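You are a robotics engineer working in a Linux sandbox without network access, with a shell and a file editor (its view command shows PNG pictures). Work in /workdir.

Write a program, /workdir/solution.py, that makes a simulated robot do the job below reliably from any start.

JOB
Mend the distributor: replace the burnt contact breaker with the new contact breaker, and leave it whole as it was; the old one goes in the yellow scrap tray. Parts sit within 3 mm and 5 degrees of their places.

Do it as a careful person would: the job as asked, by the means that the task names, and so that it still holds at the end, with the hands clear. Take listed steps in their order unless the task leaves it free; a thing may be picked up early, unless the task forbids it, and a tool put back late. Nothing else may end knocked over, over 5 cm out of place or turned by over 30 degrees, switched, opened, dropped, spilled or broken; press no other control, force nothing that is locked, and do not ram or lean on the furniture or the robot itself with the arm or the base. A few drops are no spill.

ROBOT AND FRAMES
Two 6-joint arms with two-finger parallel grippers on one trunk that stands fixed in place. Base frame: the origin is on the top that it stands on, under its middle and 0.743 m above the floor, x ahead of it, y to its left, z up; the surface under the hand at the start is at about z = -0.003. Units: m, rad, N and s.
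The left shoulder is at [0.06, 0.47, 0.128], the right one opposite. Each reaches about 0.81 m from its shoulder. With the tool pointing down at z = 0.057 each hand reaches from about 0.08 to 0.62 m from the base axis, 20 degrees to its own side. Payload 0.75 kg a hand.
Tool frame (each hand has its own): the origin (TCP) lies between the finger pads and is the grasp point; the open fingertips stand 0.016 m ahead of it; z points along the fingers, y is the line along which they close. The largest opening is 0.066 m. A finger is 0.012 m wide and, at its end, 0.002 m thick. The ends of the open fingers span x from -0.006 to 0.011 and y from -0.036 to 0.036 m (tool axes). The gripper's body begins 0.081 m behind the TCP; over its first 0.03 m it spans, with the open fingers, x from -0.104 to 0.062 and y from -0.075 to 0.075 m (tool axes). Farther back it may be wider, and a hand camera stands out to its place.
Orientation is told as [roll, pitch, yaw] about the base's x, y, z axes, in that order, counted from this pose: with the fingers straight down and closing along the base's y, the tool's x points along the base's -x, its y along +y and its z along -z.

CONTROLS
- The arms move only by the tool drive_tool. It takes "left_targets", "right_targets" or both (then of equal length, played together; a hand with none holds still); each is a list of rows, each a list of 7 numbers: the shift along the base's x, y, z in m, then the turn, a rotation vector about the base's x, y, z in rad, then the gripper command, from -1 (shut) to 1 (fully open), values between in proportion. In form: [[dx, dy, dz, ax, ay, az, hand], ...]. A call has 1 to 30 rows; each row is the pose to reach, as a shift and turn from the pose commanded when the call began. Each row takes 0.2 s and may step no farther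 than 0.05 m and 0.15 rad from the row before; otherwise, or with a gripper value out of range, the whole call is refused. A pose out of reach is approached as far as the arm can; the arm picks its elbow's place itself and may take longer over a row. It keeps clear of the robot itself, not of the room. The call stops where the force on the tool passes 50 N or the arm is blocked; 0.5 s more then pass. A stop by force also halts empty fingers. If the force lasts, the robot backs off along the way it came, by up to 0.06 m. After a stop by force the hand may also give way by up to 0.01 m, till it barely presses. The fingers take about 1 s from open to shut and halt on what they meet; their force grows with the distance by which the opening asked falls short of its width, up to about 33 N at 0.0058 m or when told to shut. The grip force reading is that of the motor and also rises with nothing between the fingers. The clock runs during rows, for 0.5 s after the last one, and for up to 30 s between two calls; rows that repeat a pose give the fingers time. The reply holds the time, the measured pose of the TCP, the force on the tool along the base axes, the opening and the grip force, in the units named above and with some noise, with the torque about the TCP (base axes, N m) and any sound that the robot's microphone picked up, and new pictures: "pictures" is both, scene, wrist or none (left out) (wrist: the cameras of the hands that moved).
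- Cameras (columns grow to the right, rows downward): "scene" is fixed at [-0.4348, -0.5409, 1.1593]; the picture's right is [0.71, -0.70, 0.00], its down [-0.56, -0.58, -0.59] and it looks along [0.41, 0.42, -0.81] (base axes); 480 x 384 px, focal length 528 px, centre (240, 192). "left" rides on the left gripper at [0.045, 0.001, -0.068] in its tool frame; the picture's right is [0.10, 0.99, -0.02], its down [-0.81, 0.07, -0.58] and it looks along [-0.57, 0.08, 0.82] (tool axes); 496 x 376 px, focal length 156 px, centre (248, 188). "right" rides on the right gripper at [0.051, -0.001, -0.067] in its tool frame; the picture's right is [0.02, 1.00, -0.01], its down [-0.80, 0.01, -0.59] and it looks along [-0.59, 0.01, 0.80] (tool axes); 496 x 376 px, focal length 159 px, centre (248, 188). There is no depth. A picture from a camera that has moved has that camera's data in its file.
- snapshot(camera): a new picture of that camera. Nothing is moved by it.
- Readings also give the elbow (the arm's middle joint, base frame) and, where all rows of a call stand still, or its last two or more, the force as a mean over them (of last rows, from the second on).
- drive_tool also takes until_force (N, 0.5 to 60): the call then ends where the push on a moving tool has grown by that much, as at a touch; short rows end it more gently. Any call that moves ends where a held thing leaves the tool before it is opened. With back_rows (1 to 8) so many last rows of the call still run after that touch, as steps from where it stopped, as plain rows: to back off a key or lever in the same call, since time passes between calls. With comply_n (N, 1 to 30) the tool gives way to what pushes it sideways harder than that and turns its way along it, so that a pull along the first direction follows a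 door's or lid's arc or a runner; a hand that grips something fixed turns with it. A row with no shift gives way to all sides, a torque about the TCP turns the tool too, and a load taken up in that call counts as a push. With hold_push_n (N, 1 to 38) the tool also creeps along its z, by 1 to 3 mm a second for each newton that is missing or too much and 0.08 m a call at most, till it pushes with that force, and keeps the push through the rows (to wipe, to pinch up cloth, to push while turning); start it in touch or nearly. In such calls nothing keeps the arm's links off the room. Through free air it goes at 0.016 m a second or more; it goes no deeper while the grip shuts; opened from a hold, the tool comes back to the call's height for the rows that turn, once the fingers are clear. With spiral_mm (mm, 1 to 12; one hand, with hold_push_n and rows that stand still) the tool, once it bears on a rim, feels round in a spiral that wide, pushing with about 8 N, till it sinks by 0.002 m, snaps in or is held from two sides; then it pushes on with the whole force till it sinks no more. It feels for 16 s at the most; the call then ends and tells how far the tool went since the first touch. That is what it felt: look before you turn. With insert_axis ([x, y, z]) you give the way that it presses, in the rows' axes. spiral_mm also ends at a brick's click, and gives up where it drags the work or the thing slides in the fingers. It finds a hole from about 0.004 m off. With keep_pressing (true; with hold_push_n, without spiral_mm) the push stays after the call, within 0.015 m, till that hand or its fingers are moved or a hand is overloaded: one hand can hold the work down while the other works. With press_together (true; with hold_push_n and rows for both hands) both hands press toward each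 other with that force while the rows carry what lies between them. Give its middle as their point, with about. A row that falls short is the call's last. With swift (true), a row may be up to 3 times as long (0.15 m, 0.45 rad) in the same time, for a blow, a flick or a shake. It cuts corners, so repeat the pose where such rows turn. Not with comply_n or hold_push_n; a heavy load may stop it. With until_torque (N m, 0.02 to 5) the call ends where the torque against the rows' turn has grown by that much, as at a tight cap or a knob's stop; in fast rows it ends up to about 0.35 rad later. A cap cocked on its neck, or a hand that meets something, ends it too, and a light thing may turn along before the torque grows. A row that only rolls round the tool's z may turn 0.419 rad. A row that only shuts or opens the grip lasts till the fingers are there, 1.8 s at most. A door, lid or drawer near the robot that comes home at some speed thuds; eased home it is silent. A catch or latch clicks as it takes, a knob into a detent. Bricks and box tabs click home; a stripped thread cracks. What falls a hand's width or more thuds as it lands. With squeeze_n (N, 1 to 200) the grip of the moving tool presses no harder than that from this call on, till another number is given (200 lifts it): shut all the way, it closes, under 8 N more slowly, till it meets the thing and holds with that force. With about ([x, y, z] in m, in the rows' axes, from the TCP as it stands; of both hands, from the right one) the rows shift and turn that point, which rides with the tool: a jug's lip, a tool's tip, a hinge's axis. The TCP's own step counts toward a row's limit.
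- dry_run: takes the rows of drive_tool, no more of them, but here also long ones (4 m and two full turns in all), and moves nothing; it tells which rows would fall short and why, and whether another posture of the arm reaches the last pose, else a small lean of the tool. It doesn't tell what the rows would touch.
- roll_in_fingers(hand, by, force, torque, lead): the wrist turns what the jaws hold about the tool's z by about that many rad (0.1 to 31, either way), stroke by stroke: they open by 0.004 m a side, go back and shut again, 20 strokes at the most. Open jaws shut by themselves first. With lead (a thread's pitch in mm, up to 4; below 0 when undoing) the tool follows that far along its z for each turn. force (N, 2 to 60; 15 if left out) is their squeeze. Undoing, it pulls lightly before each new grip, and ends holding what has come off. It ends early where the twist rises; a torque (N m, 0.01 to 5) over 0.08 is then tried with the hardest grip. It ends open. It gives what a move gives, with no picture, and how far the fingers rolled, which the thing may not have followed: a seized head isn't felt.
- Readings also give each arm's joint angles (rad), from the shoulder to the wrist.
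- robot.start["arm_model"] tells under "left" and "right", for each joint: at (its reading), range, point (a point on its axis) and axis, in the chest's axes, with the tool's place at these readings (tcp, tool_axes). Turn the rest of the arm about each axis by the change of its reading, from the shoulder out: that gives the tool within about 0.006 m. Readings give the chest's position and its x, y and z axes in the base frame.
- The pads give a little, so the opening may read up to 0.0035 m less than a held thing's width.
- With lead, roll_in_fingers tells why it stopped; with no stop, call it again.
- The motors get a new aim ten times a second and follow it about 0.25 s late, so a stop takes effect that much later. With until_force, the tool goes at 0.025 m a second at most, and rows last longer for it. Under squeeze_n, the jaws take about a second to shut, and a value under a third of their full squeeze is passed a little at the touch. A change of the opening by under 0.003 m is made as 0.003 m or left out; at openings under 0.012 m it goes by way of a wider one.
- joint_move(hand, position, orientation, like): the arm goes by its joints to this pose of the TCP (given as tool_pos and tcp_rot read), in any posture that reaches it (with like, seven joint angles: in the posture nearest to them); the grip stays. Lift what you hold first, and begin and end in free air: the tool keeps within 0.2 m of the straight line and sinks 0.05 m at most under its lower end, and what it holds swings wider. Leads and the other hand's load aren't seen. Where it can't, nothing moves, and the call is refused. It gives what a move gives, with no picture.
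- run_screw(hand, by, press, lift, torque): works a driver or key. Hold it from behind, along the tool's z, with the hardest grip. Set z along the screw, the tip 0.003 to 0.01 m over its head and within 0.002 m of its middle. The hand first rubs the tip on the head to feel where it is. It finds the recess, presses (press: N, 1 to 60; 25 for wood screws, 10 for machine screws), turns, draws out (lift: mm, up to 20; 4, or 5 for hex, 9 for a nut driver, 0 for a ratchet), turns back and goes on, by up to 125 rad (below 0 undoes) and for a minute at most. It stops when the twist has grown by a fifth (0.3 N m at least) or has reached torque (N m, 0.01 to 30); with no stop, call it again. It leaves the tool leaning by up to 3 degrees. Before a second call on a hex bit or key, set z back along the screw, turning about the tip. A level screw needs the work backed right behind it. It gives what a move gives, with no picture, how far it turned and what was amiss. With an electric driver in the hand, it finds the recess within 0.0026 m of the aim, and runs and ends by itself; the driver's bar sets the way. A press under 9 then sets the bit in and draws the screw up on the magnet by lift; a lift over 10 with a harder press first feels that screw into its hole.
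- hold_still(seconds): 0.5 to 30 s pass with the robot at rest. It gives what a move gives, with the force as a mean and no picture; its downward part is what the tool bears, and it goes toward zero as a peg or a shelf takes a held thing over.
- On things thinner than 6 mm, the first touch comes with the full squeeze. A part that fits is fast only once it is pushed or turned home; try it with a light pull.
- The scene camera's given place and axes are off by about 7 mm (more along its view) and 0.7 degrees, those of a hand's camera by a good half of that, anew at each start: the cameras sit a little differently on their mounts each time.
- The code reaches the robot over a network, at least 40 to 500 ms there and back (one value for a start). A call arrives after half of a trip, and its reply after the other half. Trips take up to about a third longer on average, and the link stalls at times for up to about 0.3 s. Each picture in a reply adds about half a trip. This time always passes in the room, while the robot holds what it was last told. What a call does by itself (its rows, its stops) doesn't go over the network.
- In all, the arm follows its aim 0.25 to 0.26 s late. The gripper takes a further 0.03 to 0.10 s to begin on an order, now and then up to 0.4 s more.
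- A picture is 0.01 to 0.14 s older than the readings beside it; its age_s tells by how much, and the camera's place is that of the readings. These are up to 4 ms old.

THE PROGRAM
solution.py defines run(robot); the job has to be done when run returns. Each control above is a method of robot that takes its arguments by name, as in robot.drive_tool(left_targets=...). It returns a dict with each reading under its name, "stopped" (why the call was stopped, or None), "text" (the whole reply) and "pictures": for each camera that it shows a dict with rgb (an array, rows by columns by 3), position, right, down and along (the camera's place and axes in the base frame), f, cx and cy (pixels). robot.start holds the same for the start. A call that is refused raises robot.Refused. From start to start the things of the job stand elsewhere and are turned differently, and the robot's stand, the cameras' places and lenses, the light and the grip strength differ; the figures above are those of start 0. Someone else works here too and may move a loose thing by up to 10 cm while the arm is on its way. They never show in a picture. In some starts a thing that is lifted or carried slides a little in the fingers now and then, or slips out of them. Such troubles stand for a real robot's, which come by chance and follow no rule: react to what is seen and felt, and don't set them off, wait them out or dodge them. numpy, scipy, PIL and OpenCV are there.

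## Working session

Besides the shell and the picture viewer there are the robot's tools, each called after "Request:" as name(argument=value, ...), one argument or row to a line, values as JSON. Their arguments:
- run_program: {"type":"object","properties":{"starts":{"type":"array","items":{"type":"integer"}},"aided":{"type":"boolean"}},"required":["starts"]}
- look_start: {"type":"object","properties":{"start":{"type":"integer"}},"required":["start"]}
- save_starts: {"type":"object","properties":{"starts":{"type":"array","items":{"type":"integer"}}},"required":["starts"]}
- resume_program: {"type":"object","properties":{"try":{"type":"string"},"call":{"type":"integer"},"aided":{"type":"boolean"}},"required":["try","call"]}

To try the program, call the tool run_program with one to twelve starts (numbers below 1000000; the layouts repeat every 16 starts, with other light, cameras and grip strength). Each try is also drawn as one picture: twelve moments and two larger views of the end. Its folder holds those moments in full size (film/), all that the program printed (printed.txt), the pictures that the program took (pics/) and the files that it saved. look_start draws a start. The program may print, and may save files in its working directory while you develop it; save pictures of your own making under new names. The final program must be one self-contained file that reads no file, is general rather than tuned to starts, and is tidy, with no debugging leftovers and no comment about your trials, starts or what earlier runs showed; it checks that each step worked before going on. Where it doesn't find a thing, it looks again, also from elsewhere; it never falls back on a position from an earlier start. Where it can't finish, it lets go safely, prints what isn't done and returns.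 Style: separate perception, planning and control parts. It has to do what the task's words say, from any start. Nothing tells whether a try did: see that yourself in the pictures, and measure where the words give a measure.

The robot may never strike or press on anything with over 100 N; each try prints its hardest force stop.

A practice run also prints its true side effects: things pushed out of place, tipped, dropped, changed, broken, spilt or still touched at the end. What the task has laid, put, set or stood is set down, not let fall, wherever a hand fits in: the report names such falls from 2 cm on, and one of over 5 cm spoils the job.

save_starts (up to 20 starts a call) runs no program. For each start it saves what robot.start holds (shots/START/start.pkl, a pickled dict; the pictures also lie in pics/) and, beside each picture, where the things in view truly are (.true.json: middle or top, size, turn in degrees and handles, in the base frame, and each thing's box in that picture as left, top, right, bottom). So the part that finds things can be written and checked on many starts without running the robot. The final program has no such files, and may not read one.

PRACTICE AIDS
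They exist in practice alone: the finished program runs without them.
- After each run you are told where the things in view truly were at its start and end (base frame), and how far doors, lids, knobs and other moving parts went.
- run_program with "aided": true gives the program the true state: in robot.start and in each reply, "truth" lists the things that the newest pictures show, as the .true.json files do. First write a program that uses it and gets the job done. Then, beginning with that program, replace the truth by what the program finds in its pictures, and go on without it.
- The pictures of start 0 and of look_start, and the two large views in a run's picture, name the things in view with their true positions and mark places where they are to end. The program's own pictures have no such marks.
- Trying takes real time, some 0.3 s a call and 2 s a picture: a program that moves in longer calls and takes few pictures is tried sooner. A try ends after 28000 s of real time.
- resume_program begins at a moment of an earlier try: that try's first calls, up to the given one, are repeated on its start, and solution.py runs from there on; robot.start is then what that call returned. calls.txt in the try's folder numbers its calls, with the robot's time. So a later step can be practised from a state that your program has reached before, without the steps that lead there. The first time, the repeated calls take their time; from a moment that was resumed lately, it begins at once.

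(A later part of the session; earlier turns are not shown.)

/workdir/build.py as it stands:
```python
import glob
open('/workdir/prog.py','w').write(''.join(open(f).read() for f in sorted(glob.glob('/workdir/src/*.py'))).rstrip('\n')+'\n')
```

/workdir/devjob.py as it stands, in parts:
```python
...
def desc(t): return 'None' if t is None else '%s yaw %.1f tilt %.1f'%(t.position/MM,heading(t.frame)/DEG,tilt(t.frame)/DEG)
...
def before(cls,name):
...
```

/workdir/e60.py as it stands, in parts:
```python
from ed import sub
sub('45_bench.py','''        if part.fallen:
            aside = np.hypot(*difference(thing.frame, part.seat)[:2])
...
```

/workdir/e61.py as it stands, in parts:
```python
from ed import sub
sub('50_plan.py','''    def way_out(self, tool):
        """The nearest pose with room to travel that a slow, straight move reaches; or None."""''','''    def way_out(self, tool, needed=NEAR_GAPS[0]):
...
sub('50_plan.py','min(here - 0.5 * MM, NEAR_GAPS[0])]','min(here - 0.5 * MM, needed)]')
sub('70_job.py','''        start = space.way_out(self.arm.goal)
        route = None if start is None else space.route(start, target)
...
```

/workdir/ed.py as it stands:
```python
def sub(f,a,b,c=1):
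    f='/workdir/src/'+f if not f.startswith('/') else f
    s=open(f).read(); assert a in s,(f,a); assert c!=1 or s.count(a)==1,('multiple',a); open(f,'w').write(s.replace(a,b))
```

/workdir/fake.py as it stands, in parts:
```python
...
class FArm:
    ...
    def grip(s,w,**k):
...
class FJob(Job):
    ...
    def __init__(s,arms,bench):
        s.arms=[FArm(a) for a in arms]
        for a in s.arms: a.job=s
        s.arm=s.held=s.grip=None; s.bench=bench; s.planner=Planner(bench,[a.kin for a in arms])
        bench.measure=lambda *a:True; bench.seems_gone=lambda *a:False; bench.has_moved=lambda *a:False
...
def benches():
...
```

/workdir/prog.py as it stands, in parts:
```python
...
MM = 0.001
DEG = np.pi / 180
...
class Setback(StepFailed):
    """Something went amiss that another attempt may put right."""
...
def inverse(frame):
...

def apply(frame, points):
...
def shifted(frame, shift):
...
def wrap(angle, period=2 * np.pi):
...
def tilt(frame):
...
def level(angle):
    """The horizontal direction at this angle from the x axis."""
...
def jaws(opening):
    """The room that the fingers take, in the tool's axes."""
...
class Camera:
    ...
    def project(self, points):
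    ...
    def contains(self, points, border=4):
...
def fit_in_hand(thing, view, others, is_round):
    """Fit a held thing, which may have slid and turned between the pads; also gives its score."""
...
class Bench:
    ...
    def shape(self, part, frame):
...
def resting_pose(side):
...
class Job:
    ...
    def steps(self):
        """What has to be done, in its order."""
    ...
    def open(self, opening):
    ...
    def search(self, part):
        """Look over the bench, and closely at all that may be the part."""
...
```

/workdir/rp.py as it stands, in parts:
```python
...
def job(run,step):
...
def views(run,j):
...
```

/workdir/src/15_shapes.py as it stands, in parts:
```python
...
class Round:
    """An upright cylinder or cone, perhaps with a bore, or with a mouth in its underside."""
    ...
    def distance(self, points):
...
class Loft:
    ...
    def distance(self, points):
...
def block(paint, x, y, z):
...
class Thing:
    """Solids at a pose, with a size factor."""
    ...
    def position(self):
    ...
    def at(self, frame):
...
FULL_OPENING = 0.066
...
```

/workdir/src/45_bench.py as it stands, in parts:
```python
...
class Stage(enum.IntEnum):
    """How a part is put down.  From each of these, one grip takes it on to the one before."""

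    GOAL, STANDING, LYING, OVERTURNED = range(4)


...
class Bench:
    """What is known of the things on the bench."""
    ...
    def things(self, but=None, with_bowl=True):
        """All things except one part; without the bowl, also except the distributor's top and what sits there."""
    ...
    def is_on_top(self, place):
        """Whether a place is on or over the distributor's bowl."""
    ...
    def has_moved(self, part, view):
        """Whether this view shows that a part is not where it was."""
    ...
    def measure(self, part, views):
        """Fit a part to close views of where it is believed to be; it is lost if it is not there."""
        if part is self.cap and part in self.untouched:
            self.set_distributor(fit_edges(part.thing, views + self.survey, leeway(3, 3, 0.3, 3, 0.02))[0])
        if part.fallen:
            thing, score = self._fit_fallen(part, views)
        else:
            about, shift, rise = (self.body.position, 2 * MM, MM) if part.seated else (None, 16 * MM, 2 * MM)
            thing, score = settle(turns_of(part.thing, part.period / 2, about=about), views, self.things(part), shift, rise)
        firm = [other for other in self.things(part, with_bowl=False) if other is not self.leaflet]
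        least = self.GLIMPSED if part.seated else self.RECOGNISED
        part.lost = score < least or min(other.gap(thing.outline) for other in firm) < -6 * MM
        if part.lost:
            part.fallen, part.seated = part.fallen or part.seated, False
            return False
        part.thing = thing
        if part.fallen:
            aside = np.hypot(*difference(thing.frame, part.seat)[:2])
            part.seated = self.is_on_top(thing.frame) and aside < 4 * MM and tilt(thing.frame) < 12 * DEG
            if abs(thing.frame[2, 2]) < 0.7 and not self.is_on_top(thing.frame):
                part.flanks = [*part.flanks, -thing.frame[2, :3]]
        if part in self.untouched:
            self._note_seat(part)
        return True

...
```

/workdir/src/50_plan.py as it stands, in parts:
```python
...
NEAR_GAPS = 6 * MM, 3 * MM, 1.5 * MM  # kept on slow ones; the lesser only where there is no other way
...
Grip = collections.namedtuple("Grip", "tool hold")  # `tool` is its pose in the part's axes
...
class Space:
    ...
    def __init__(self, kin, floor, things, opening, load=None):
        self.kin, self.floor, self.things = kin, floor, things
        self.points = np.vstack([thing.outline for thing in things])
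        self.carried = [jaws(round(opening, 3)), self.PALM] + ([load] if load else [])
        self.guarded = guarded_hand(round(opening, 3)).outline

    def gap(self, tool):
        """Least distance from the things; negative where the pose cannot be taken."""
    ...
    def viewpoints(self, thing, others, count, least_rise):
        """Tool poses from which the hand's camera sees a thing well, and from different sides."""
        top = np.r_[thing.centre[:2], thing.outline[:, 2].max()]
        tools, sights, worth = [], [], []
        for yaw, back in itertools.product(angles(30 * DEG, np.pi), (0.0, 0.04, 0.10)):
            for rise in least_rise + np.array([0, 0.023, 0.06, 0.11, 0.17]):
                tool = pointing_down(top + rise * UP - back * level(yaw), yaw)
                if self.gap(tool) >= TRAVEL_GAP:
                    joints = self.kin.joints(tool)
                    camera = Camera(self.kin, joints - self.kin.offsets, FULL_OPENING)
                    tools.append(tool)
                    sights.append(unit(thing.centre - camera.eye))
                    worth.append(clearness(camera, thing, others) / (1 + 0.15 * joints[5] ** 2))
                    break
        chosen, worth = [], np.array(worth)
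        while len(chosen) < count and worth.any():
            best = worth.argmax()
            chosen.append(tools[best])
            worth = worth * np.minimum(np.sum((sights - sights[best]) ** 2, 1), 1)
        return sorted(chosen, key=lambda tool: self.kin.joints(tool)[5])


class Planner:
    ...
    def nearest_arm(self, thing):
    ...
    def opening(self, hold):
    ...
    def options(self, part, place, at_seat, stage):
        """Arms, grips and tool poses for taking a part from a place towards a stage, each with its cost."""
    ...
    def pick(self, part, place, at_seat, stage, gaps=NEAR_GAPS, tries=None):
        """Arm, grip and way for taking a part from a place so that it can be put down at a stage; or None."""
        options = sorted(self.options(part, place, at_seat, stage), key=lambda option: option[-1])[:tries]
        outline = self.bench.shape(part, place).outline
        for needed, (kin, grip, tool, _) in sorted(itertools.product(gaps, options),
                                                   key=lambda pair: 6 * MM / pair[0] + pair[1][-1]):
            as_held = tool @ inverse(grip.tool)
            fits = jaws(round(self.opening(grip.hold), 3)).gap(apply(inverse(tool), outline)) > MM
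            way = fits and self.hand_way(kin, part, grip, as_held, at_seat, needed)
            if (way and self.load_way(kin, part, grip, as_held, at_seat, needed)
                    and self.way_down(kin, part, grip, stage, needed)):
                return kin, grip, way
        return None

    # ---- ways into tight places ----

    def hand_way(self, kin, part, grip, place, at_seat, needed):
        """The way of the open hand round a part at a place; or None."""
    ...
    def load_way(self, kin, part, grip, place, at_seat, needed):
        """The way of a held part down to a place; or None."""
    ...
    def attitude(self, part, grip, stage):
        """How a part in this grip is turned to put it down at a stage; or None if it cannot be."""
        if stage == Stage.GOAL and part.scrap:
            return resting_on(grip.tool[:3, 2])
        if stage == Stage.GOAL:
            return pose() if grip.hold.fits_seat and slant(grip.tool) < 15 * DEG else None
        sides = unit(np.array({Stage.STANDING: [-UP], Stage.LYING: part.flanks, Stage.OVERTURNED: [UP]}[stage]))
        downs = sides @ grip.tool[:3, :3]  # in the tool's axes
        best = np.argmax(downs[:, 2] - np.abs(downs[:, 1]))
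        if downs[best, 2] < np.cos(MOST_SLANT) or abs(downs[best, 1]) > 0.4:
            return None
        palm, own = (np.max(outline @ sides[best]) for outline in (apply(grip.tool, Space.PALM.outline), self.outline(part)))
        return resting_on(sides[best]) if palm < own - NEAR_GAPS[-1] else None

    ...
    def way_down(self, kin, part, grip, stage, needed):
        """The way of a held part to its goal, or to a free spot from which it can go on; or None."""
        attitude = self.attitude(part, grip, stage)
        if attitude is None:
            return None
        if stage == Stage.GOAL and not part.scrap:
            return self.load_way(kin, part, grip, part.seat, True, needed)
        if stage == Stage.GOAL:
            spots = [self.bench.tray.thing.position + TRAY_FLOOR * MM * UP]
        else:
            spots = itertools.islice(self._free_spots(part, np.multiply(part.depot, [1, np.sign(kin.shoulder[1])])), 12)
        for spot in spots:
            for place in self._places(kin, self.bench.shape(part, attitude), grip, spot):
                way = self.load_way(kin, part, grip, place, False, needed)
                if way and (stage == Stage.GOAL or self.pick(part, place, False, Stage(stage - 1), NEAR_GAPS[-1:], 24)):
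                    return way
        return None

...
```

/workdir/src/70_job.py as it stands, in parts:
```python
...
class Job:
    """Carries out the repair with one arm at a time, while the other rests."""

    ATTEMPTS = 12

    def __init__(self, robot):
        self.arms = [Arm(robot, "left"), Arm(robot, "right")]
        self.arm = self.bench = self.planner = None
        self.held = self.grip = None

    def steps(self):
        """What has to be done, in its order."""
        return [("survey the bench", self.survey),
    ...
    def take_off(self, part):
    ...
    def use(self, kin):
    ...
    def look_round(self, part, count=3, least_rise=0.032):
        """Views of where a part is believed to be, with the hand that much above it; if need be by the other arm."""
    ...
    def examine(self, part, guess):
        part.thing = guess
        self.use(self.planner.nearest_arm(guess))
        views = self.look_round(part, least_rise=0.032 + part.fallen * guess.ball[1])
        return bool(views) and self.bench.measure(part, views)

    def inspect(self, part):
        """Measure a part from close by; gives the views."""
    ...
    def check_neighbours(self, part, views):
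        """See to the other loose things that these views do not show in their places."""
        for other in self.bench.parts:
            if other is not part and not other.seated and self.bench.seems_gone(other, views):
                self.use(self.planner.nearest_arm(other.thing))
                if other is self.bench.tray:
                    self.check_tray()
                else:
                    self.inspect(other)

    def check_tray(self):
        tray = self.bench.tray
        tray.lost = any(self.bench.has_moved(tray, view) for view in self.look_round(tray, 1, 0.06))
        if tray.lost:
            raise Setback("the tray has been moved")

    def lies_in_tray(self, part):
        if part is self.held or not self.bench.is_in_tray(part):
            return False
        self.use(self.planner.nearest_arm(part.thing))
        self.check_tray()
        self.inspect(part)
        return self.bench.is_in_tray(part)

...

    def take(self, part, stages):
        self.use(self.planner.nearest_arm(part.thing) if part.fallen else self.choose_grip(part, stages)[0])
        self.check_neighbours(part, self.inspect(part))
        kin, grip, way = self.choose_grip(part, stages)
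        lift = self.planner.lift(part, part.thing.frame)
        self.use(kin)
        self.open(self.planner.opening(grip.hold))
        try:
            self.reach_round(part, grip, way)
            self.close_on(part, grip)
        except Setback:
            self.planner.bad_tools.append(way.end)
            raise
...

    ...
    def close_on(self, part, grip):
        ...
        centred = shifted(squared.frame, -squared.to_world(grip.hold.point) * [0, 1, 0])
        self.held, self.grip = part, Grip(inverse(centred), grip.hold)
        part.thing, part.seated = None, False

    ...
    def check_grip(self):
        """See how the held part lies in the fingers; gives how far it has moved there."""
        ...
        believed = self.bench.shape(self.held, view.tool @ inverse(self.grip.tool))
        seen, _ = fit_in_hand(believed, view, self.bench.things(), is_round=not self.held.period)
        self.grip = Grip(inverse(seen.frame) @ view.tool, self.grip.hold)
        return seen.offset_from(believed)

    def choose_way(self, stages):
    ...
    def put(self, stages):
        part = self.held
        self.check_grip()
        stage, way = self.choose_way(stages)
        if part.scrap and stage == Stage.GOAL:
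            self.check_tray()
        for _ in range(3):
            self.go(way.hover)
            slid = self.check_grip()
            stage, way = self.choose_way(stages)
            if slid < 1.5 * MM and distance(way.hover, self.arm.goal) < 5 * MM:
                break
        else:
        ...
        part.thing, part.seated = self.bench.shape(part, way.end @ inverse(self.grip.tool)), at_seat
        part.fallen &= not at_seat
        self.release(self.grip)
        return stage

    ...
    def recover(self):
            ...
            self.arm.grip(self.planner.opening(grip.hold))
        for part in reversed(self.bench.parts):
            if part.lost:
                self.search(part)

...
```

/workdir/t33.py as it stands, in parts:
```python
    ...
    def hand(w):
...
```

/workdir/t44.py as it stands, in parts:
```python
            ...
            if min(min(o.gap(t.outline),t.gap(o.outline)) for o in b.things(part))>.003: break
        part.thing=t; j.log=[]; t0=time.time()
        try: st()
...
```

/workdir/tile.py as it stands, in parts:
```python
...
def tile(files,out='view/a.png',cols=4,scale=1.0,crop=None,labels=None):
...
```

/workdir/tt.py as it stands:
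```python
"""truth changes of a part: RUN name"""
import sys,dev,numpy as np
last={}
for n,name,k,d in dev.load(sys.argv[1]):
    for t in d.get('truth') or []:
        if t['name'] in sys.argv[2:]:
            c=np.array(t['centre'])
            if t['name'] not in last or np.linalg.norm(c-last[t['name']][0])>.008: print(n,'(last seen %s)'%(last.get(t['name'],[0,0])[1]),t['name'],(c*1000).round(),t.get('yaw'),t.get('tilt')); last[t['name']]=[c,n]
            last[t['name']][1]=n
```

```bash
cd /workdir; sed -n '/^CAP\|^def cap\|^# ---- /,$p' src/15_shapes.py | tail -110; sed -n '/^class TopView/,/^def find_tray/p' src/40_find.py
```

```text
CAP = ([Round("red", 35.8, 0, 31.5, mouth=33.3), Round("red", 27.1, 31.5, 54.8)]
       + [Round("red", 5.9, 54.8, top - 0.8, at) for at, top in TOWERS]
       + [Round("yellow", 3.7, top - 0.8, top, at) for at, top in TOWERS])
ROTOR = [Round("black", 10.8, 0, 18.7), block("black", (8, 19.3), (-3.8, 3.8), (10.4, 18.7)),
         block("yellow", (-2.3, 22.1), (-2.7, 2.7), (18.7, 19.6))]
SHIELD = [Round("light", 27.5, 0, 20.4, bore=25.3, covered=True), Round("light", 27.5, 20.4, 21.3, bore=8.7)]
BREAKER = breaker("red", "steel", "light")
BURNT = breaker("black", "black", "black")
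BODY = [Round("light", 35.8, -6.2, -0.2), Round("light", 32.5, -0.2, 2.8), Round("light", 31.4, 6.6, 7, bore=28.6),
        Round("yellow", 28.6, 3.0, 3.4), Round("light", 7.3, 3.4, 28.2), Round("light", 5.5, 28.2, 39.1),
        Round("light", 5.5, 39.1, 40.5, top_radius=4.5)]
BODY_HEIGHT = 87.4  # from the bench up to the cap's seat
PEDESTAL = [Round("light", 34, -20, -6.2), block("red", (-23, 23), (-23, 23), (-82, -20))]
FOOT_PLATE = [block("red", (-53, 53), (-42, 42), (-BODY_HEIGHT, -80))]
VACUUM_CAN = [Round("light", 6, 30, 48), Round("light", 6, 47, 53, top_radius=20.5), Round("light", 20.5, 53, 58),
              Round("light", 20.5, 58, 69, top_radius=4), Round("light", 2.5, 69, 81)]
TRAY_HEIGHT, TRAY_FLOOR, TRAY_WALL = 25, 4, 5


def stand_under(cap):
    """Foot plate, pedestal and vacuum can of the distributor on which this cap sits."""
    can = cap.frame @ pose(-23 * cap.scale * MM * UP, rot_y(-np.pi / 2))
    return [Thing(solids, frame, cap.scale)
            for solids, frame in ((FOOT_PLATE, cap.frame), (PEDESTAL, cap.frame), (VACUUM_CAN, can))]


def tray(length, width):
    x, y, z = np.array([-length, length]) / 2, np.array([-width, width]) / 2, (0, TRAY_HEIGHT)
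    return ([block("yellow", x, y, (-1, 0))]
            + [block("yellow", (end, end - np.sign(end) * TRAY_WALL), y, z) for end in x]
            + [block("yellow", x, (end, end - np.sign(end) * TRAY_WALL), z) for end in y])


MAST_FOOT = [Round("light", 50, 0, 45)]


def robot_mounts(base):
    """The mast between the arms, and the arms' feet."""
    return [Thing([Round("black", 55, -12, 0), *MAST_FOOT, Round("black", 44, 45, 57), Round("black", 34, 57, 94)], base),
            Thing([Round("light", 19, low, low + 25) for low in range(0, 300, 25)], base @ pose(0.09 * UP, rot_y(-18 * DEG))),
            *(Thing([block("black", (-45, 165), (-120, 120), (-20, 80))], base @ pose([0, y, 0])) for y in (-0.47, 0.47))]


FULL_OPENING = 0.066
FINGER_SEEN = [[(8.3, 15, 1.0), (-1.4, 15, 1.0), (-11.5, -56, 14), (25.3, -43, 11.5)],  # x, z, thickness
               [(25.3, -43, 11.5), (-11.5, -56, 14), (-11, -75, 30), (27, -75, 30), (34, -54, 24), (33, -49, 18)]]
FINGER_HULL = [[(9, 15.5, 2), (-3, 15.5, 2), (-24, -52, 25), (31, -52, 25)],
               [(31, -52, 25), (-24, -52, 25), (-24, -77, 25), (31, -77, 25)]]


def finger(outline, side, opening):
    inner = opening / MM / 2
    return Loft("black", [(x, side * inner, z) for x, z, _ in outline],
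                [(x, side * (inner + thickness), z) for x, z, thickness in outline])


@functools.lru_cache
def fingers(opening):
    """The fingers as they look, in the tool's axes."""
    return Thing([finger(outline, side, opening) for outline in FINGER_SEEN for side in (-1, 1)], pose())


@functools.lru_cache
def jaws(opening):
    """The room that the fingers take, in the tool's axes."""
    return Thing([finger(outline, side, opening) for outline in FINGER_HULL for side in (-1, 1)], pose())


PALM = [block("black", (-21, 21), (-75, 75), (-97, -77)), block("black", (-28, 28), (-28, 28), (-130, -97)),
        block("black", (-111, -28), (-24, 24), (-133, -97)), block("black", (36, 62), (-12, 12), (-90, -66)),
        Round("black", 40, -235, -130)]
FOREARM = [Round("black", 30, low, low + 30) for low in range(0, 300, 60)]
PAD_POINT = np.array([3.4, 0, 9]) * MM  # where the pads hold a thing, in the tool's axes
FINGERTIP = 15.5 * MM


@functools.lru_cache
def guarded_hand(opening):
    """The padded hand that the robot keeps off its own body, in the tool's axes."""
    outline = [(12, 10, 8), (-7, 10, 8), (-30, -52, 34), (33, -52, 34)]
    rail = block("black", (-23, 23), (-84, 84), (-100, -73))
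    return Thing([finger(outline, -1, opening), finger(outline, 1, opening), rail, *PALM[1:]], pose())


class TopView:
    """The colours of the working area on one level, from sight lines that pass the known things."""

    CELL = 2 * MM

    def __init__(self, views, height, things=()):
        x, y = np.meshgrid(np.arange(-0.08, 0.36, self.CELL), np.arange(-0.45, 0.45, self.CELL), indexing="ij")
        self.points = np.stack([x, y, np.full_like(x, height)], -1)
        scores, tints, count = (np.zeros((*x.shape, depth)) for depth in (len(PAINTS), 3, 1))
        for view in views:
            pixels, sight = view.project(self.points), self.points - view.eye
            covered = ndimage.binary_dilation(view.mask([*things, *view.hand]), iterations=2)
            shown = ((-sight[..., 2] > 0.4 * np.linalg.norm(sight, axis=-1)) & view.contains(self.points)
                     & (look_up(np.uint8(covered), pixels) == 0))
            if shown.any():
                colours = view.colours(pixels)[shown]
                backdrop = np.median(colours, 0)
                scores[shown] += paint_scores(colours, backdrop)
                tints[shown] += log_colours(colours) - log_colours(backdrop)
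                count[shown] += 1
        self.scores, self.tints = (scores - 0.5) / (count + 0.5), tints / np.maximum(count, 1)
        self.certainty = np.minimum(count / 4, 1)

    def _blurred(self, image, width):
        return cv2.GaussianBlur(image, (0, 0), width / self.CELL).reshape(image.shape)

    def _peaks(self, score, spacing, least):
        peaks = (score == ndimage.maximum_filter(score, int(2 * spacing / self.CELL))) & (score > least)
        return list(self.points[peaks][np.argsort(-score[peaks])])

    def spots(self, paint, radius):
        """Middles of the patches of this paint, the clearest first."""
        return self._peaks(self._blurred(self.scores[..., PAINTS.index(paint)], radius / 2), 2 * radius, -0.7)

    def new_spots(self, earlier, radius):
        """Middles of the patches that an earlier top view does not show, the clearest first."""
        change, certainty = self.tints - earlier.tints, self.certainty
        change -= self._blurred(change * certainty, 2 * radius) / self._blurred(certainty + 1e-6, 2 * radius)
        change -= change.mean(-1, keepdims=True) / 2  # shadows come and go
        score = self._blurred(np.linalg.norm(change * certainty, axis=-1), radius / 3)
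        return self._peaks(score, 1.25 * radius, 0.1)

    def largest_patch(self, paint):
        labels, _ = ndimage.label(ndimage.binary_opening(self.scores[..., PAINTS.index(paint)] > 0.4, iterations=2))
        sizes = np.bincount(labels.ravel())[1:]
        return self.points[labels == 1 + sizes.argmax()] if len(sizes) else np.zeros((0, 3))


def turns_of(thing, span, step=15 * DEG, about=None):
    """The thing turned about the vertical, by up to `span` either way."""
    return [thing.turned(UP * angle, thing.position if about is None else about) for angle in angles(step, span)]


def settle(guesses, views, others, shift, rise):
    """Fit a resting thing that is near one of the guesses; also gives its score."""
    matcher = Matcher(guesses[0], views, others)
    fits = []
    for rough in matcher.best(guesses, level_lattice(2 * MM, shift), 3, with_edges=False):
        turn = 10 * DEG if len(guesses) > 1 else 0
        near, = matcher.best(turns_of(rough, turn, 5 * DEG), level_lattice(0.8 * MM, min(shift, 4 * MM)))
        fits.append(fit_edges(near, views, leeway(2, rise / MM, 0, 0.4 * turn / DEG), others)[0])
    scores = [matcher.score(fit) for fit in fits]
    return fits[np.argmax(scores)], max(scores)


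def attitudes(period, step):
    """Orientations all round, for a thing that looks the same after a turn of `period` about its axis."""
    return [rot_z(azimuth) @ rot_y(tip) @ rot_z(spin - azimuth) for tip in np.linspace(0, np.pi, 1 + round(np.pi / step))
            for azimuth in np.linspace(0, 2 * np.pi, max(1, round(2 * np.pi * np.sin(tip) / step)), endpoint=False)
            for spin in np.linspace(0, period, max(1, round(period / step)), endpoint=False)]


def fit_tumbled(guess, period, views, others, floor):
    """Fit a thing that lies any way up somewhere near a guess; also gives how much it explains."""
    centre, radius = guess.centroid, guess.ball[1]
    rough, matcher = (TumbleMatcher(guess, views, others, floor, blur) for blur in (radius / 25, 0))
    centred = pose(-apply(inverse(guess.frame), centre))

    def all_round(middle, step):
        return [guess.at(pose(middle, axes) @ centred) for axes in attitudes(period, step)]

    def refined(thing):
        near, = rough.best([thing], lattice(radius / 20, *radius / 7 * np.eye(3)))
        return fit_edges(near, views, leeway(3, 3, 10, 10), others, (3, 2.5, 2, 1.5, 1, 1))[0]

    wide, narrow = lattice(radius / 6, *np.diag([30, 30, 24]) * MM), lattice(radius / 10, *radius / 5.1 * np.eye(3))
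    middle = np.median([blob.centroid for blob in rough.best(all_round(centre, 90 * DEG), wide, 3)], 0)
    starts = rough.best(all_round(middle, 22.5 * DEG), narrow, 16) + rough.best(turns_of(guess, period / 2), narrow, 2)
    best = max(map(refined, starts), key=matcher.score)
    for _ in range(4):
        turns = [angle * DEG * axis for axis in best.frame[:3, :3].T for angle in (-12, 12, 180)]
        best, last = max([best, *(refined(best.turned(turn)) for turn in turns)], key=matcher.score), best
        if matcher.score(best) < matcher.score(last) + 0.01:
            break
    return best, matcher.score(best)


def fit_in_hand(thing, view, others, is_round):
    """Fit a held thing, which may have slid and turned between the pads; also gives its score."""
    axes, pads = view.tool[:3, :3], apply(view.tool, PAD_POINT)
    shifts = lattice(0.8 * MM, 8 * MM * axes[:, 0], 8 * MM * axes[:, 2])
    turns = [5 * DEG * (swing * axes[:, 1] + spin * thing.frame[:3, 2])
             for swing in (0, -1, 1) for spin in ((0,) if is_round else (0, -1, 1, -2, 2))]
    matcher = Matcher(thing, [view], others, paint_weight=0.25)

    def fitted(start, swing):
        spread = np.r_[np.array([0.7, 0.4, 0.5]) * MM, np.array([swing, swing, 0 if is_round else 2]) * DEG, 0]
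        return fit_edges(start, [view], spread, others, axes=axes)[0]

    def merit(fit):
        return matcher.score(fit) - 0.02 * fit.offset_from(thing) / MM

    best = fitted(thing, 0.3)
    for _ in range(6):
        starts = matcher.best([best.turned(turn, pads) for turn in turns], shifts, 3)
        rival = max((fitted(start, 1.0) for start in starts), key=merit)
        if merit(rival) < merit(best) + 0.05:
            break
        best = rival
    return best, matcher.score(best)


def clearness(camera, thing, others):
    """How large and how completely a camera sees a thing."""
    shown, _ = thing.visible_surface(camera, [*others, *camera.hand], 14)
    return len(shown) ** 2 / np.sum((thing.centre - camera.eye) ** 2)


def clearest_views(views, thing, others, count):
    worth = np.array([clearness(view, thing, others) for view in views])
    return [views[index] for index in np.argsort(-worth)[:count] if worth[index] > 0]


def find_seated_cap(views):
    """The cap on the distributor, with its x axis pointing away from the vacuum can."""
    for spot in TopView(views, 1.5 * BODY_HEIGHT * MM).spots("red", 0.03)[:3]:
        guesses = [Thing(CAP, pose([*spot[:2], BODY_HEIGHT * scale * MM], rot_z(turn * DEG)), scale)
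                   for scale in np.arange(0.96, 1.21, 0.04) for turn in range(0, 90, 15)]
        middling = guesses[len(guesses) // 2]
        matcher = Matcher(middling, clearest_views(views, middling, (), 6), paint_weight=0.5)
        fits = []
        for rough in matcher.best(guesses, lattice(3 * MM, *15 * MM * np.eye(3)), 3):
            near, = matcher.best(turns_of(rough, 8 * DEG, 4 * DEG), lattice(MM, *2 * MM * np.eye(3)))
            fits.append(fit_edges(near, views, leeway(4, 4, 0, 5, 0.03), reaches=(3, 2, 2, 1.5, 1, 1, 1))[0])
        cap = max(fits, key=matcher.score)
        if matcher.score(cap) > 1.2:
            return max((cap.turned(UP * quarter * np.pi / 2, cap.position) for quarter in range(4)),
                       key=lambda turned: stand_score(turned, views))
    raise StepFailed("the distributor is not in sight")


def stand_score(cap, views):
    """How well the views show the distributor's foot and vacuum can where this cap has them."""
    plate, pedestal, can = stand_under(cap)
    return sum(Matcher(thing, clearest_views(views, thing, others, 5), others).score(thing)
               for thing, others in ((plate, [cap, pedestal, can]), (can, [cap, pedestal])))


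def find_mast(views, others):
    """Where the robot's own mast stands as the calibrated arms see it."""
    foot = Thing(MAST_FOOT, pose())
    near = clearest_views(views, foot, others, 10)
    foot, = Matcher(foot, near, others).best([foot], lattice(1.5 * MM, *np.diag([12, 12, 4]) * MM))
    return fit_edges(foot, near, leeway(3, 2, 0, 0), others)[0].frame


def find_leaflet(cloud, floor):
    """A wedge behind the board on which most of the cloud's points lie."""
    points = cloud[(cloud[:, 2] > floor + 0.02) & (cloud[:, 2] < 0.4) & (np.hypot(cloud[:, 0] - 0.2, cloud[:, 1]) < 0.45)]
    if len(points) < 30:
        raise StepFailed("the leaflet's stand is not in sight")
    a, b, c = points[np.random.default_rng(0).integers(len(points), size=(3, 300))]
    normals = unit(np.cross(b - a, c - a) + 1e-9)
    level = np.abs(normals @ points.T - np.sum(normals * a, 1)[:, None]) < 4 * MM
    board = points[level[level.sum(1).argmax()]]
    normal = np.linalg.svd(board - board.mean(0), full_matrices=False)[2][2]
    normal *= np.sign(normal[0])
    frame = pose([*board.mean(0)[:2], floor], rot_z(np.arctan2(normal[1], normal[0])))
    local = apply(inverse(frame), board) / MM
    top, slope = local[:, 2].max() + 20, -normal[2] / np.hypot(*normal[:2])
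    foot, ridge = slope * (np.array([0, top]) - local[:, 2].mean())
    profile = [(foot, 0), (ridge, top), (ridge + 60, top), (ridge + 60, 0)]
    ends = local[:, 1].min() - 35, local[:, 1].max() + 35
    return Thing([Loft("light", *([(x, end, z) for x, z in profile] for end in ends))], frame)


def find_tray(views, floor, things):
```

```bash
cd /workdir && sed -n '/^def over/,/^def /p' vis.py; cat > t62.py <<'EOF'
from rp import *
run='030_start25'; j=job(run,99); V=views(run,j)
ims=[]
def ortho(v,h):
    x,y=np.meshgrid(np.arange(.42,-.12,-.001),np.arange(.62,.10,-.001),indexing='ij'); P=np.stack([x,y,np.full_like(x,h)],-1)
    uv=v.project(P).astype(np.float32); im=cv2.remap(v.rgb,uv[...,0],uv[...,1],cv2.INTER_LINEAR); im[~v.contains(P)]=0
    im=(255*(im/255)**.7).astype(np.uint8)
    g=(np.abs(wrap(x,.1))<.0005)|(np.abs(wrap(y,.1))<.0005); im[g]=(0,255,0); return im
ks=[k for k in V if k in(431,451,453)]+[k for k in V if 741<=k<=748]
print(ks,[V[k].eye for k in ks])
ims=[ortho(V[ks[0]],-.005),ortho(V[ks[2]],-.005)]
tile(ims+[cv2.resize((255*(V[k].rgb/255)**.7).astype(np.uint8),ims[0].shape[1::-1]) for k in ks[3:]],'view/a.png',3)
EOF
python t62.py
```

```text
def over(v,things,p,rad,size=400,gamma=.8,upright=True,fing=True):
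    return zoom(v,p,rad,size,[t.visible_edges(v,[o for o in things if o is not t]+(v.hand if fing else []))[0] for t in things],gamma,upright)
def desc(t): return '%s yaw %.1f tilt %.1f s %.3f'%(t.position/MM,heading(t.frame)/DEG,tilt(t.frame)/DEG,t.scale)
[431, 451, 453, 742, 744, 746, 748] [array([0.13, 0.34, 0.36]), array([0.06, 0.27, 0.27]), array([0.05, 0.31, 0.37]), array([0.35, 0.37, 0.23]), array([0.20, 0.46, 0.23]), array([0.10, 0.37, 0.23]), array([0.19, 0.22, 0.23])]
```

View /workdir/view/a.png

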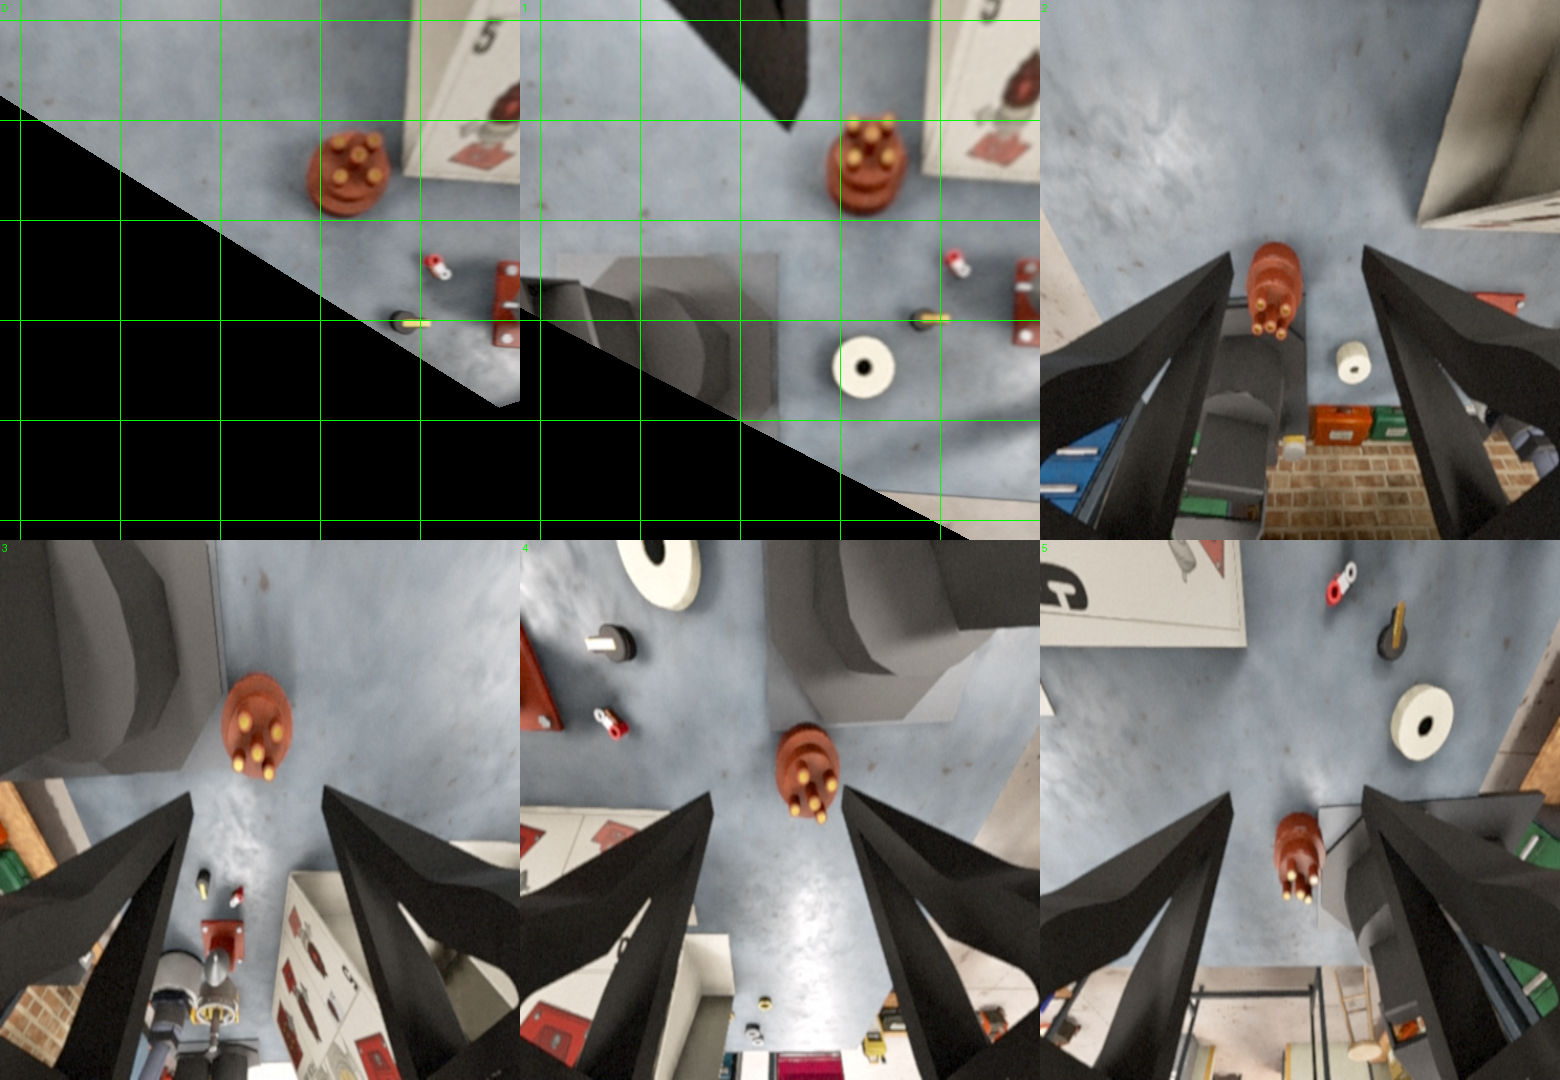

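```bash
cd /workdir && sed -n '/^class Camera/,/def contains/p' src/20_calib.py; sed -n '/^class View/,/def colours/p' src/20_calib.py; python - <<'EOF'
import re,glob,collections,numpy as np
S=collections.defaultdict(list)
for f in sorted(glob.glob('runs/02[6-9]_*/out.txt')+glob.glob('runs/030_*/out.txt')):
    part=None
    for l in open(f):
        m=re.search(r'choose_grip (.*) [LR] w ([\d.]+).*lean (\d+)',l)
        if m: part=(m.group(1),m.group(2))
        m=re.search(r'in hand.*score ([-\d.]+).* tilt ([\d.]+) TRUE.*tilt (\d+)',l)
        if m: S[part+(int(m.group(3))>30,)].append((float(m.group(1)),abs(float(m.group(2))-int(m.group(3)))))
for k,v in sorted(S.items()):
    v=np.array(v); print(k,len(v),'score',np.percentile(v[:,0],[0,10,50,100]).round(2),'tilt err',np.percentile(v[:,1],[50,90,100]).round(1))
EOF
```

```text
class Camera:
    """A hand's camera at certain joint readings; what the hand holds is given in the tool's axes."""

    def __init__(self, kin, read_joints, opening, load=None):
        self.kin, self.read_joints, self.opening, self.load = kin, read_joints, opening, load
        self.focal, self.centre, self.size = kin.lens
        self.locate()

    def locate(self):
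        """Take the camera's and the tool's pose from the present calibration."""
        self.camera = self.kin.camera(self.read_joints)
        self.tool = self.kin.tool(self.read_joints + self.kin.offsets)
        self.eye = self.camera[:3, 3]
        self.hand = [thing.at(self.tool @ thing.frame) for thing in (fingers(self.opening), self.load) if thing]

    def project(self, points):
        local = (np.asarray(points) - self.eye) @ self.camera[:3, :3]
        return local[..., :2] / np.maximum(local[..., 2:], 1e-3) * self.focal + self.centre

    def contains(self, points, border=4):
class View(Camera):
    """A picture of a hand's camera."""

    def __init__(self, kin, picture, opening, load=None):
        super().__init__(kin, kin.joints(read_camera(picture) @ inverse(kin.nominal_mount)), opening, load)
        self.rgb = np.ascontiguousarray(picture["rgb"], dtype=np.uint8)

    def mask(self, things):
        """Pixels in which these things show."""
        mask = np.zeros(self.rgb.shape[:2], np.uint8)
        for thing in things:
            for solid in thing.solids:
                points = thing.to_world(solid.samples[:, :3])
                points = points[(points - self.eye) @ self.camera[:3, 2] > 0.005]
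                if len(points):
                    cv2.fillConvexPoly(mask, cv2.convexHull(np.int32(self.project(points).round())), 1)
        return mask > 0

    def sample(self, image, points, shifts):
        """Values of an image of this view where the points show, a row for each shift of them."""
        local, moved = np.float32((points - self.eye) @ self.camera[:3, :3]), np.float32(shifts @ self.camera[:3, :3])
        x, y, z = local.T[:, None] + moved.T[..., None]
        zoom, (column, row) = np.float32(self.focal) / np.maximum(z, 1e-3), np.float32(self.centre)
        return cv2.remap(image, x * zoom + column, y * zoom + row, cv2.INTER_LINEAR, borderMode=cv2.BORDER_REPLICATE)

    def colours(self, pixels):
('burnt breaker', '25.4', False) 32 score [1.31 1.38 1.54 1.65] tilt err [0.6 0.8 2.3]
('cap', '54.2', False) 61 score [1.54 1.59 1.79 2.3 ] tilt err [0.4 0.6 0.9]
('cap', '54.2', True) 3 score [1.18 1.21 1.34 1.51] tilt err [0.4 0.4 0.4]
('dust shield', '55', False) 68 score [1.93 2.11 2.43 3.22] tilt err [0.4 0.7 1.2]
('dust shield', '55', True) 5 score [1.56 1.59 1.71 1.96] tilt err [1.9 3.3 4.1]
('new breaker', '10.2', False) 4 score [1.64 1.67 1.75 1.81] tilt err [1.4 1.6 1.7]
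('new breaker', '25.4', False) 45 score [1.52 1.58 1.7  2.  ] tilt err [0.4 1.1 5.1]
('new breaker', '25.4', True) 1 score [2.02 2.02 2.02 2.02] tilt err [0.7 0.7 0.7]
('rotor arm', '21.6', False) 67 score [1.26 1.54 1.89 2.12] tilt err [1.8 3.6 4.5]
('rotor arm', '31.5', False) 4 score [2.11 2.11 2.12 2.22] tilt err [2.  2.4 2.5]
('rotor arm', '31.5', True) 9 score [0.69 0.71 1.77 2.09] tilt err [ 1.1 14.8 14.9]
```

```bash
cd /workdir && cat > e62.py <<'EOF'
from ed import sub
sub('15_shapes.py','''MAST_FOOT = [Round("light", 50, 0, 45)]
''','''MAST_FOOT = [Round("light", 50, 0, 45)]
ARM_FOOT = [block("black", (-100, 165), (-107, 107), (-20, 8)), Round("black", 98, 8, 80, (60, 0)),
            block("black", (-100, 20), (-90, 90), (8, 80))]
''')
sub('15_shapes.py','''Thing([block("black", (-45, 165), (-120, 120), (-20, 80))], base @''','''Thing(ARM_FOOT, base @''')
sub('45_bench.py','''    """How a part is put down.  From each of these, one grip takes it on to the one before."""

    GOAL, STANDING, LYING, OVERTURNED = range(4)''','''    """How a part is put down.  From each but the last resort, one grip takes it on to the one before."""

    GOAL, STANDING, LYING, OVERTURNED, ANYHOW = range(5)''')
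sub('45_bench.py','for other in firm) < -6 * MM','for other in firm) < -10 * MM')
sub('50_plan.py','''        if stage == Stage.GOAL and part.scrap:
            return resting_on''','''        if stage == Stage.ANYHOW or (stage == Stage.GOAL and part.scrap):
            return resting_on''')
sub('50_plan.py','''                if way and (stage == Stage.GOAL or self.pick(part, place, False, Stage(stage - 1), NEAR_GAPS[-1:], 24)):''',
'''                if way and (stage in (Stage.GOAL, Stage.ANYHOW)
                            or self.pick(part, place, False, Stage(stage - 1), NEAR_GAPS[-1:], 24)):''')
sub('50_plan.py','self.kin, self.floor, self.things = kin, floor, things','self.kin, self.floor, self.things, self.load = kin, floor, things, load')
sub('50_plan.py','joints - self.kin.offsets, FULL_OPENING)','joints - self.kin.offsets, FULL_OPENING, self.load)')
sub('70_job.py','''        part.thing = guess
        self.use(self.planner.nearest_arm(guess))
''','''        part.thing = guess
        self.mind_cap(part, guess.frame)
        self.use(self.planner.nearest_arm(guess))
''')
sub('70_job.py','''                self.use(self.planner.nearest_arm(other.thing))
                if other is self.bench.tray:
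                    self.check_tray()
                else:
                    self.inspect(other)

    def check_tray(self):
        tray = self.bench.tray
        tray.lost = any(self.bench.has_moved(tray, view) for view in self.look_round(tray, 1, 0.06))
        if tray.lost:
            raise Setback("the tray has been moved")
''','''                self.check_place(other)

    def check_place(self, part):
        """See from above that a loose thing is where it was."""
        if self.held is None:
            self.use(self.planner.nearest_arm(part.thing))
        part.lost = any(self.bench.has_moved(part, view) for view in self.look_round(part, 1, 0.06))
        if part.lost:
            raise Setback(f"the {part.name} has been moved")

    def mind_cap(self, part, place):
        """Check on the parked cap before the hand goes low near it, since it is tall enough to be in the way."""
        cap = self.bench.cap
        if not (part is cap or cap.seated or self.bench.is_on_top(place)) and cap.thing:
            if distance(cap.thing.frame, place) < 0.28:
                self.check_place(cap)
''')
sub('70_job.py','''        self.use(self.planner.nearest_arm(part.thing))
        self.check_tray()
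        self.inspect(part)''','''        self.check_place(self.bench.tray)
        self.inspect(part)''')
sub('70_job.py','''    def take(self, part, stages):
''','''    def take(self, part, stages):
        self.mind_cap(part, part.thing.frame)
''')
sub('70_job.py','''        seen, _ = fit_in_hand(believed, view, self.bench.things(), is_round=not self.held.period)
        self.grip''','''        seen, score = fit_in_hand(believed, view, self.bench.things(), is_round=not self.held.period)
        if score < Bench.GLIMPSED:
            return 0.0
        self.grip''')
sub('70_job.py','''        part = self.held
        self.check_grip()
        stage, way = self.choose_way(stages)
        if part.scrap and stage == Stage.GOAL:
            self.check_tray()
''','''        part = self.held
        self.tries_in_grip += 1
        if self.tries_in_grip > self.TRIES_IN_ONE_GRIP:
            stages = [stage for stage in stages if stage != Stage.GOAL]
        self.check_grip()
        stage, way = self.choose_way(stages)
        if part.scrap and stage == Stage.GOAL:
            self.check_place(self.bench.tray)
        self.mind_cap(part, way.end)
''')
sub('70_job.py','''        part.fallen &= not at_seat
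''','''        part.fallen = not at_seat and (part.fallen or tilt(part.thing.frame) > 10 * DEG)
''')
sub('70_job.py','''    ATTEMPTS = 12
''','''    ATTEMPTS, TRIES_IN_ONE_GRIP = 16, 6
''')
sub('70_job.py','''        self.arm = self.bench = self.planner = None
        self.held = self.grip = None
''','''        self.arm = self.bench = self.planner = None
        self.held = self.grip = None
        self.tries_in_grip = 0
''')
sub('70_job.py','''self.held, self.grip = part, Grip(inverse(centred), grip.hold)''','''self.held, self.grip, self.tries_in_grip = part, Grip(inverse(centred), grip.hold), 0''')
sub('70_job.py','''        for part in reversed(self.bench.parts):
            if part.lost:''','''        for part in (self.bench.cap, *reversed(self.bench.parts)):
            if part.lost:''')
EOF
python e62.py && python build.py && sed -i 's/s.arm=s.held=s.grip=None;/s.arm=s.held=s.grip=None; s.tries_in_grip=0;/' fake.py && cat > t60.py <<'EOF'
import time
from rp import *
from fake import FJob
j0=job('030_start23',99); b=j0.bench
j=FJob(j0.arms,b); j.log=[]; t=time.time()
print([round(o.gap(b.cap.thing.outline)/MM) for o in b.things(b.cap)], desc(b.leaflet), b.leaflet.bounds)
try: j.take_off(b.cap)
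except StepFailed as e: print(e)
print(''.join(j.log),time.time()-t)
EOF
python t60.py
```

```text
[45, 45, 45, 45, 21, 41, 20, -6, 45, 45, 45, 45, 2, 45] [299.95  -7.42  -6.12] yaw -1.8 tilt 0.0 s 1.000 [[ -85.25 -225.98    0.00]
 [ 136.42  240.16  279.05]]
no hand gets at the cap
 6.512536287307739
```

```bash
cd /workdir && grep -n "^TOWERS" src/15_shapes.py; cat > t63.py <<'EOF'
"""offline: one loose thing shifted by up to 10 cm after all is taken off"""
from fake import *
rng=np.random.default_rng(int(sys.argv[1]))
for n,arms,b in benches():
    if str(n) not in sys.argv[2:]: continue
    j=FJob(arms,b); j.log=[]
    for name,st in j.steps()[1:5]: st()
    for part,(name,st) in zip((b.breaker,b.shield,b.rotor,b.cap),j.steps()[5:]):
        t0=part.thing; saved=[(p,p.thing,p.seated) for p in b.parts]
        for rep in range(3):
            for p,t,s in saved: p.thing,p.seated=t,s
            while 1:
                t=t0.at(shifted(t0.frame,rng.uniform(.04,.1)*level(rng.uniform(0,7))))
                g,o=min(((min(o.gap(t.outline),t.gap(o.outline)),i) for i,o in enumerate(b.things(part))))
                if .003<g<(.02 if rng.random()<.9 else 1) and t.position[0]>-.04: break
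            part.thing=t; j.log=[]; tt=time.time()
            try: st()
            except StepFailed as e:
                j.log.append('FAILED %s'%e); part.thing=b.shape(part,part.seat); part.seated=True; j.held=None
                for a in j.arms: a.goal=resting_pose(a.side)
            print(n,part.name,(t.position/MM).round()[:2],'gap %.0f to %d'%(g/MM,o),'%.0fs'%(time.time()-tt),''.join(j.log),flush=True)
EOF
export OMP_NUM_THREADS=1; python t63.py 1 32 33 34 35 36 37 38 39 > o1.txt 2>&1 & python t63.py 2 40 41 42 43 44 45 46 47 > o2.txt 2>&1; wait; cat o1.txt o2.txt | grep -c gap;  grep -h "FAILED\|Error\|!!" o1.txt o2.txt | cut -c1-200
```

```text
201:TOWERS = [((0, 0), 77.4)] + [((13.7 * a, 13.7 * b), 70.0) for a in (-1, 1) for b in (-1, 1)]
192
    !! views 2
    !! views 2
    !! views 2
```

```bash
cd /workdir; python - <<'EOF'
s=open('/workdir/t44.py').read()
s=s.replace("part.thing=t; j.log=[]; t0=time.time()","part.thing=t; j.log=[]; t0=time.time(); part.fallen=True")
s=s.replace("j.held=None\n","j.held=None; [setattr(a,'goal',resting_pose(a.side)) for a in j.arms]\n")
open('/workdir/t44.py','w').write(s)
EOF
export OMP_NUM_THREADS=1; timeout 560 python t44.py 11 32 33 34 35 36 37 38 39 > o1.txt 2>&1 & timeout 560 python t44.py 12 40 41 42 43 44 45 46 47 > o2.txt 2>&1; wait; cat o1.txt o2.txt | grep -c gap;  grep -h "FAILED\|Error\|>4" o1.txt o2.txt | cut -c1-330
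```

```text
39
35 [ 71.46 121.73  73.55] yaw -38.8 tilt 151.6 gap 28 5s FAILED no hand gets at the cap
36 [ 58.80 194.87  82.92] yaw -80.1 tilt 151.6 gap 41 5s FAILED no hand gets at the cap
```

```bash
cd /workdir && cat o1.txt o2.txt | sed 's/\[ *[-0-9. ]*\] yaw [-0-9.]*//; s/ r-\?[0-9]* h[0-9]*//g' | cut -c1-170 | awk '{t=$6+0; if (t>15) print}'; tail -n1 o1.txt o2.txt | cut -c1-100
```

```text
38  tilt 110.3 gap 23 17s cap[l w54 l10]>2(178,299 l10) cap[l w54 l58]>1(183,276 l60) cap[l w54 l0]>0(145,56 l0) 
40  tilt 180.0 gap 20 25s rot[l w22 l10]>3(105,217 l10) rot[l w32 l40]>2(81,255 l53) rot[l w32 l40]>1(99,225 l50) rot[l w22 l0]>0(129,75 l0) 
41  tilt 180.0 gap 20 20s rot[l w22 l10]>3(183,183 l10) rot[l w32 l40]>2(57,266 l53) rot[l w32 l40]>1(118,216 l50) rot[l w22 l0]>0(113,71 l0) 
==> o1.txt <==
39 [ 134.18 -185.40   44.20] yaw -161.9 tilt 110.3 gap 11 4s cap[r w54 l50 r30 h8]>1(140,-280 l60 r1

==> o2.txt <==
41 [197.59  50.06  17.29] yaw 0.1 tilt 180.0 gap 20 20s rot[l w22 l10 r89 h0]>3(183,183 l10 r32 h0) 
```

```bash
cd /workdir && cat > e63.py <<'EOF'
from ed import sub
sub('50_plan.py','''        options = sorted(self.options(part, place, at_seat, stage), key=lambda option: option[-1])[:tries]
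        outline = self.bench.shape(part, place).outline
        for needed, (kin, grip, tool, _) in sorted(itertools.product(gaps, options),
                                                   key=lambda pair: 6 * MM / pair[0] + pair[1][-1]):
            as_held = tool @ inverse(grip.tool)
            fits = jaws(round(self.opening(grip.hold), 3)).gap(apply(inverse(tool), outline)) > MM
            way = fits and self.hand_way(kin, part, grip, as_held, at_seat, needed)
            if (way and self.load_way(kin, part, grip, as_held, at_seat, needed)
                    and self.way_down(kin, part, grip, stage, needed)):
                return kin, grip, way
        return None
''','''        options = sorted(self.options(part, place, at_seat, stage), key=lambda option: option[-1])[:tries]
        outline, dead_ends = self.bench.shape(part, place).outline, 0
        for needed, (kin, grip, tool, _) in sorted(itertools.product(gaps, options),
                                                   key=lambda pair: 6 * MM / pair[0] + pair[1][-1]):
            as_held = tool @ inverse(grip.tool)
            fits = jaws(round(self.opening(grip.hold), 3)).gap(apply(inverse(tool), outline)) > MM
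            way = fits and self.hand_way(kin, part, grip, as_held, at_seat, needed)
            if way and self.load_way(kin, part, grip, as_held, at_seat, needed):
                if self.way_down(kin, part, grip, stage, needed):
                    return kin, grip, way
                dead_ends += stage != Stage.GOAL
            if dead_ends > 10:
                break
        return None
''')
EOF
python e63.py; python build.py; cat > t64.py <<'EOF'
import sys,faulthandler; faulthandler.dump_traceback_later(150,exit=True)
sys.argv=['x','12','40','41']
src=open('t44.py').read().replace("try: st()","print(desc(t),flush=True)\n        if not(n==41 and part is b.cap): part.thing=b.shape(part,part.seat); part.seated=True; continue\n        try: st()")
exec(src)
EOF
python t64.py 2>&1 | tail -22 | cut -c1-200
```

```text
[  41.65 -110.35   -1.93] yaw 50.3 tilt 90.0 s 1.084
[  56.93 -106.05   21.56] yaw 178.9 tilt 90.0 s 1.084
[206.07 124.62  13.03] yaw 169.6 tilt 180.0 s 1.084
[  44.30 -132.82   40.03] yaw 126.3 tilt 110.3 s 1.084
[ 92.18 -38.05   3.24] yaw 158.3 tilt 90.0 s 1.018
[201.20 164.44  19.02] yaw 60.8 tilt 180.0 s 1.018
[197.59  50.06  17.29] yaw 0.1 tilt 180.0 s 1.018
[202.11 209.41  68.82] yaw -138.9 tilt 151.6 s 1.018
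Timeout (0:02:30)!
Thread 0x00007f89b4946780 (most recent call first):
  <invalid frame>
```

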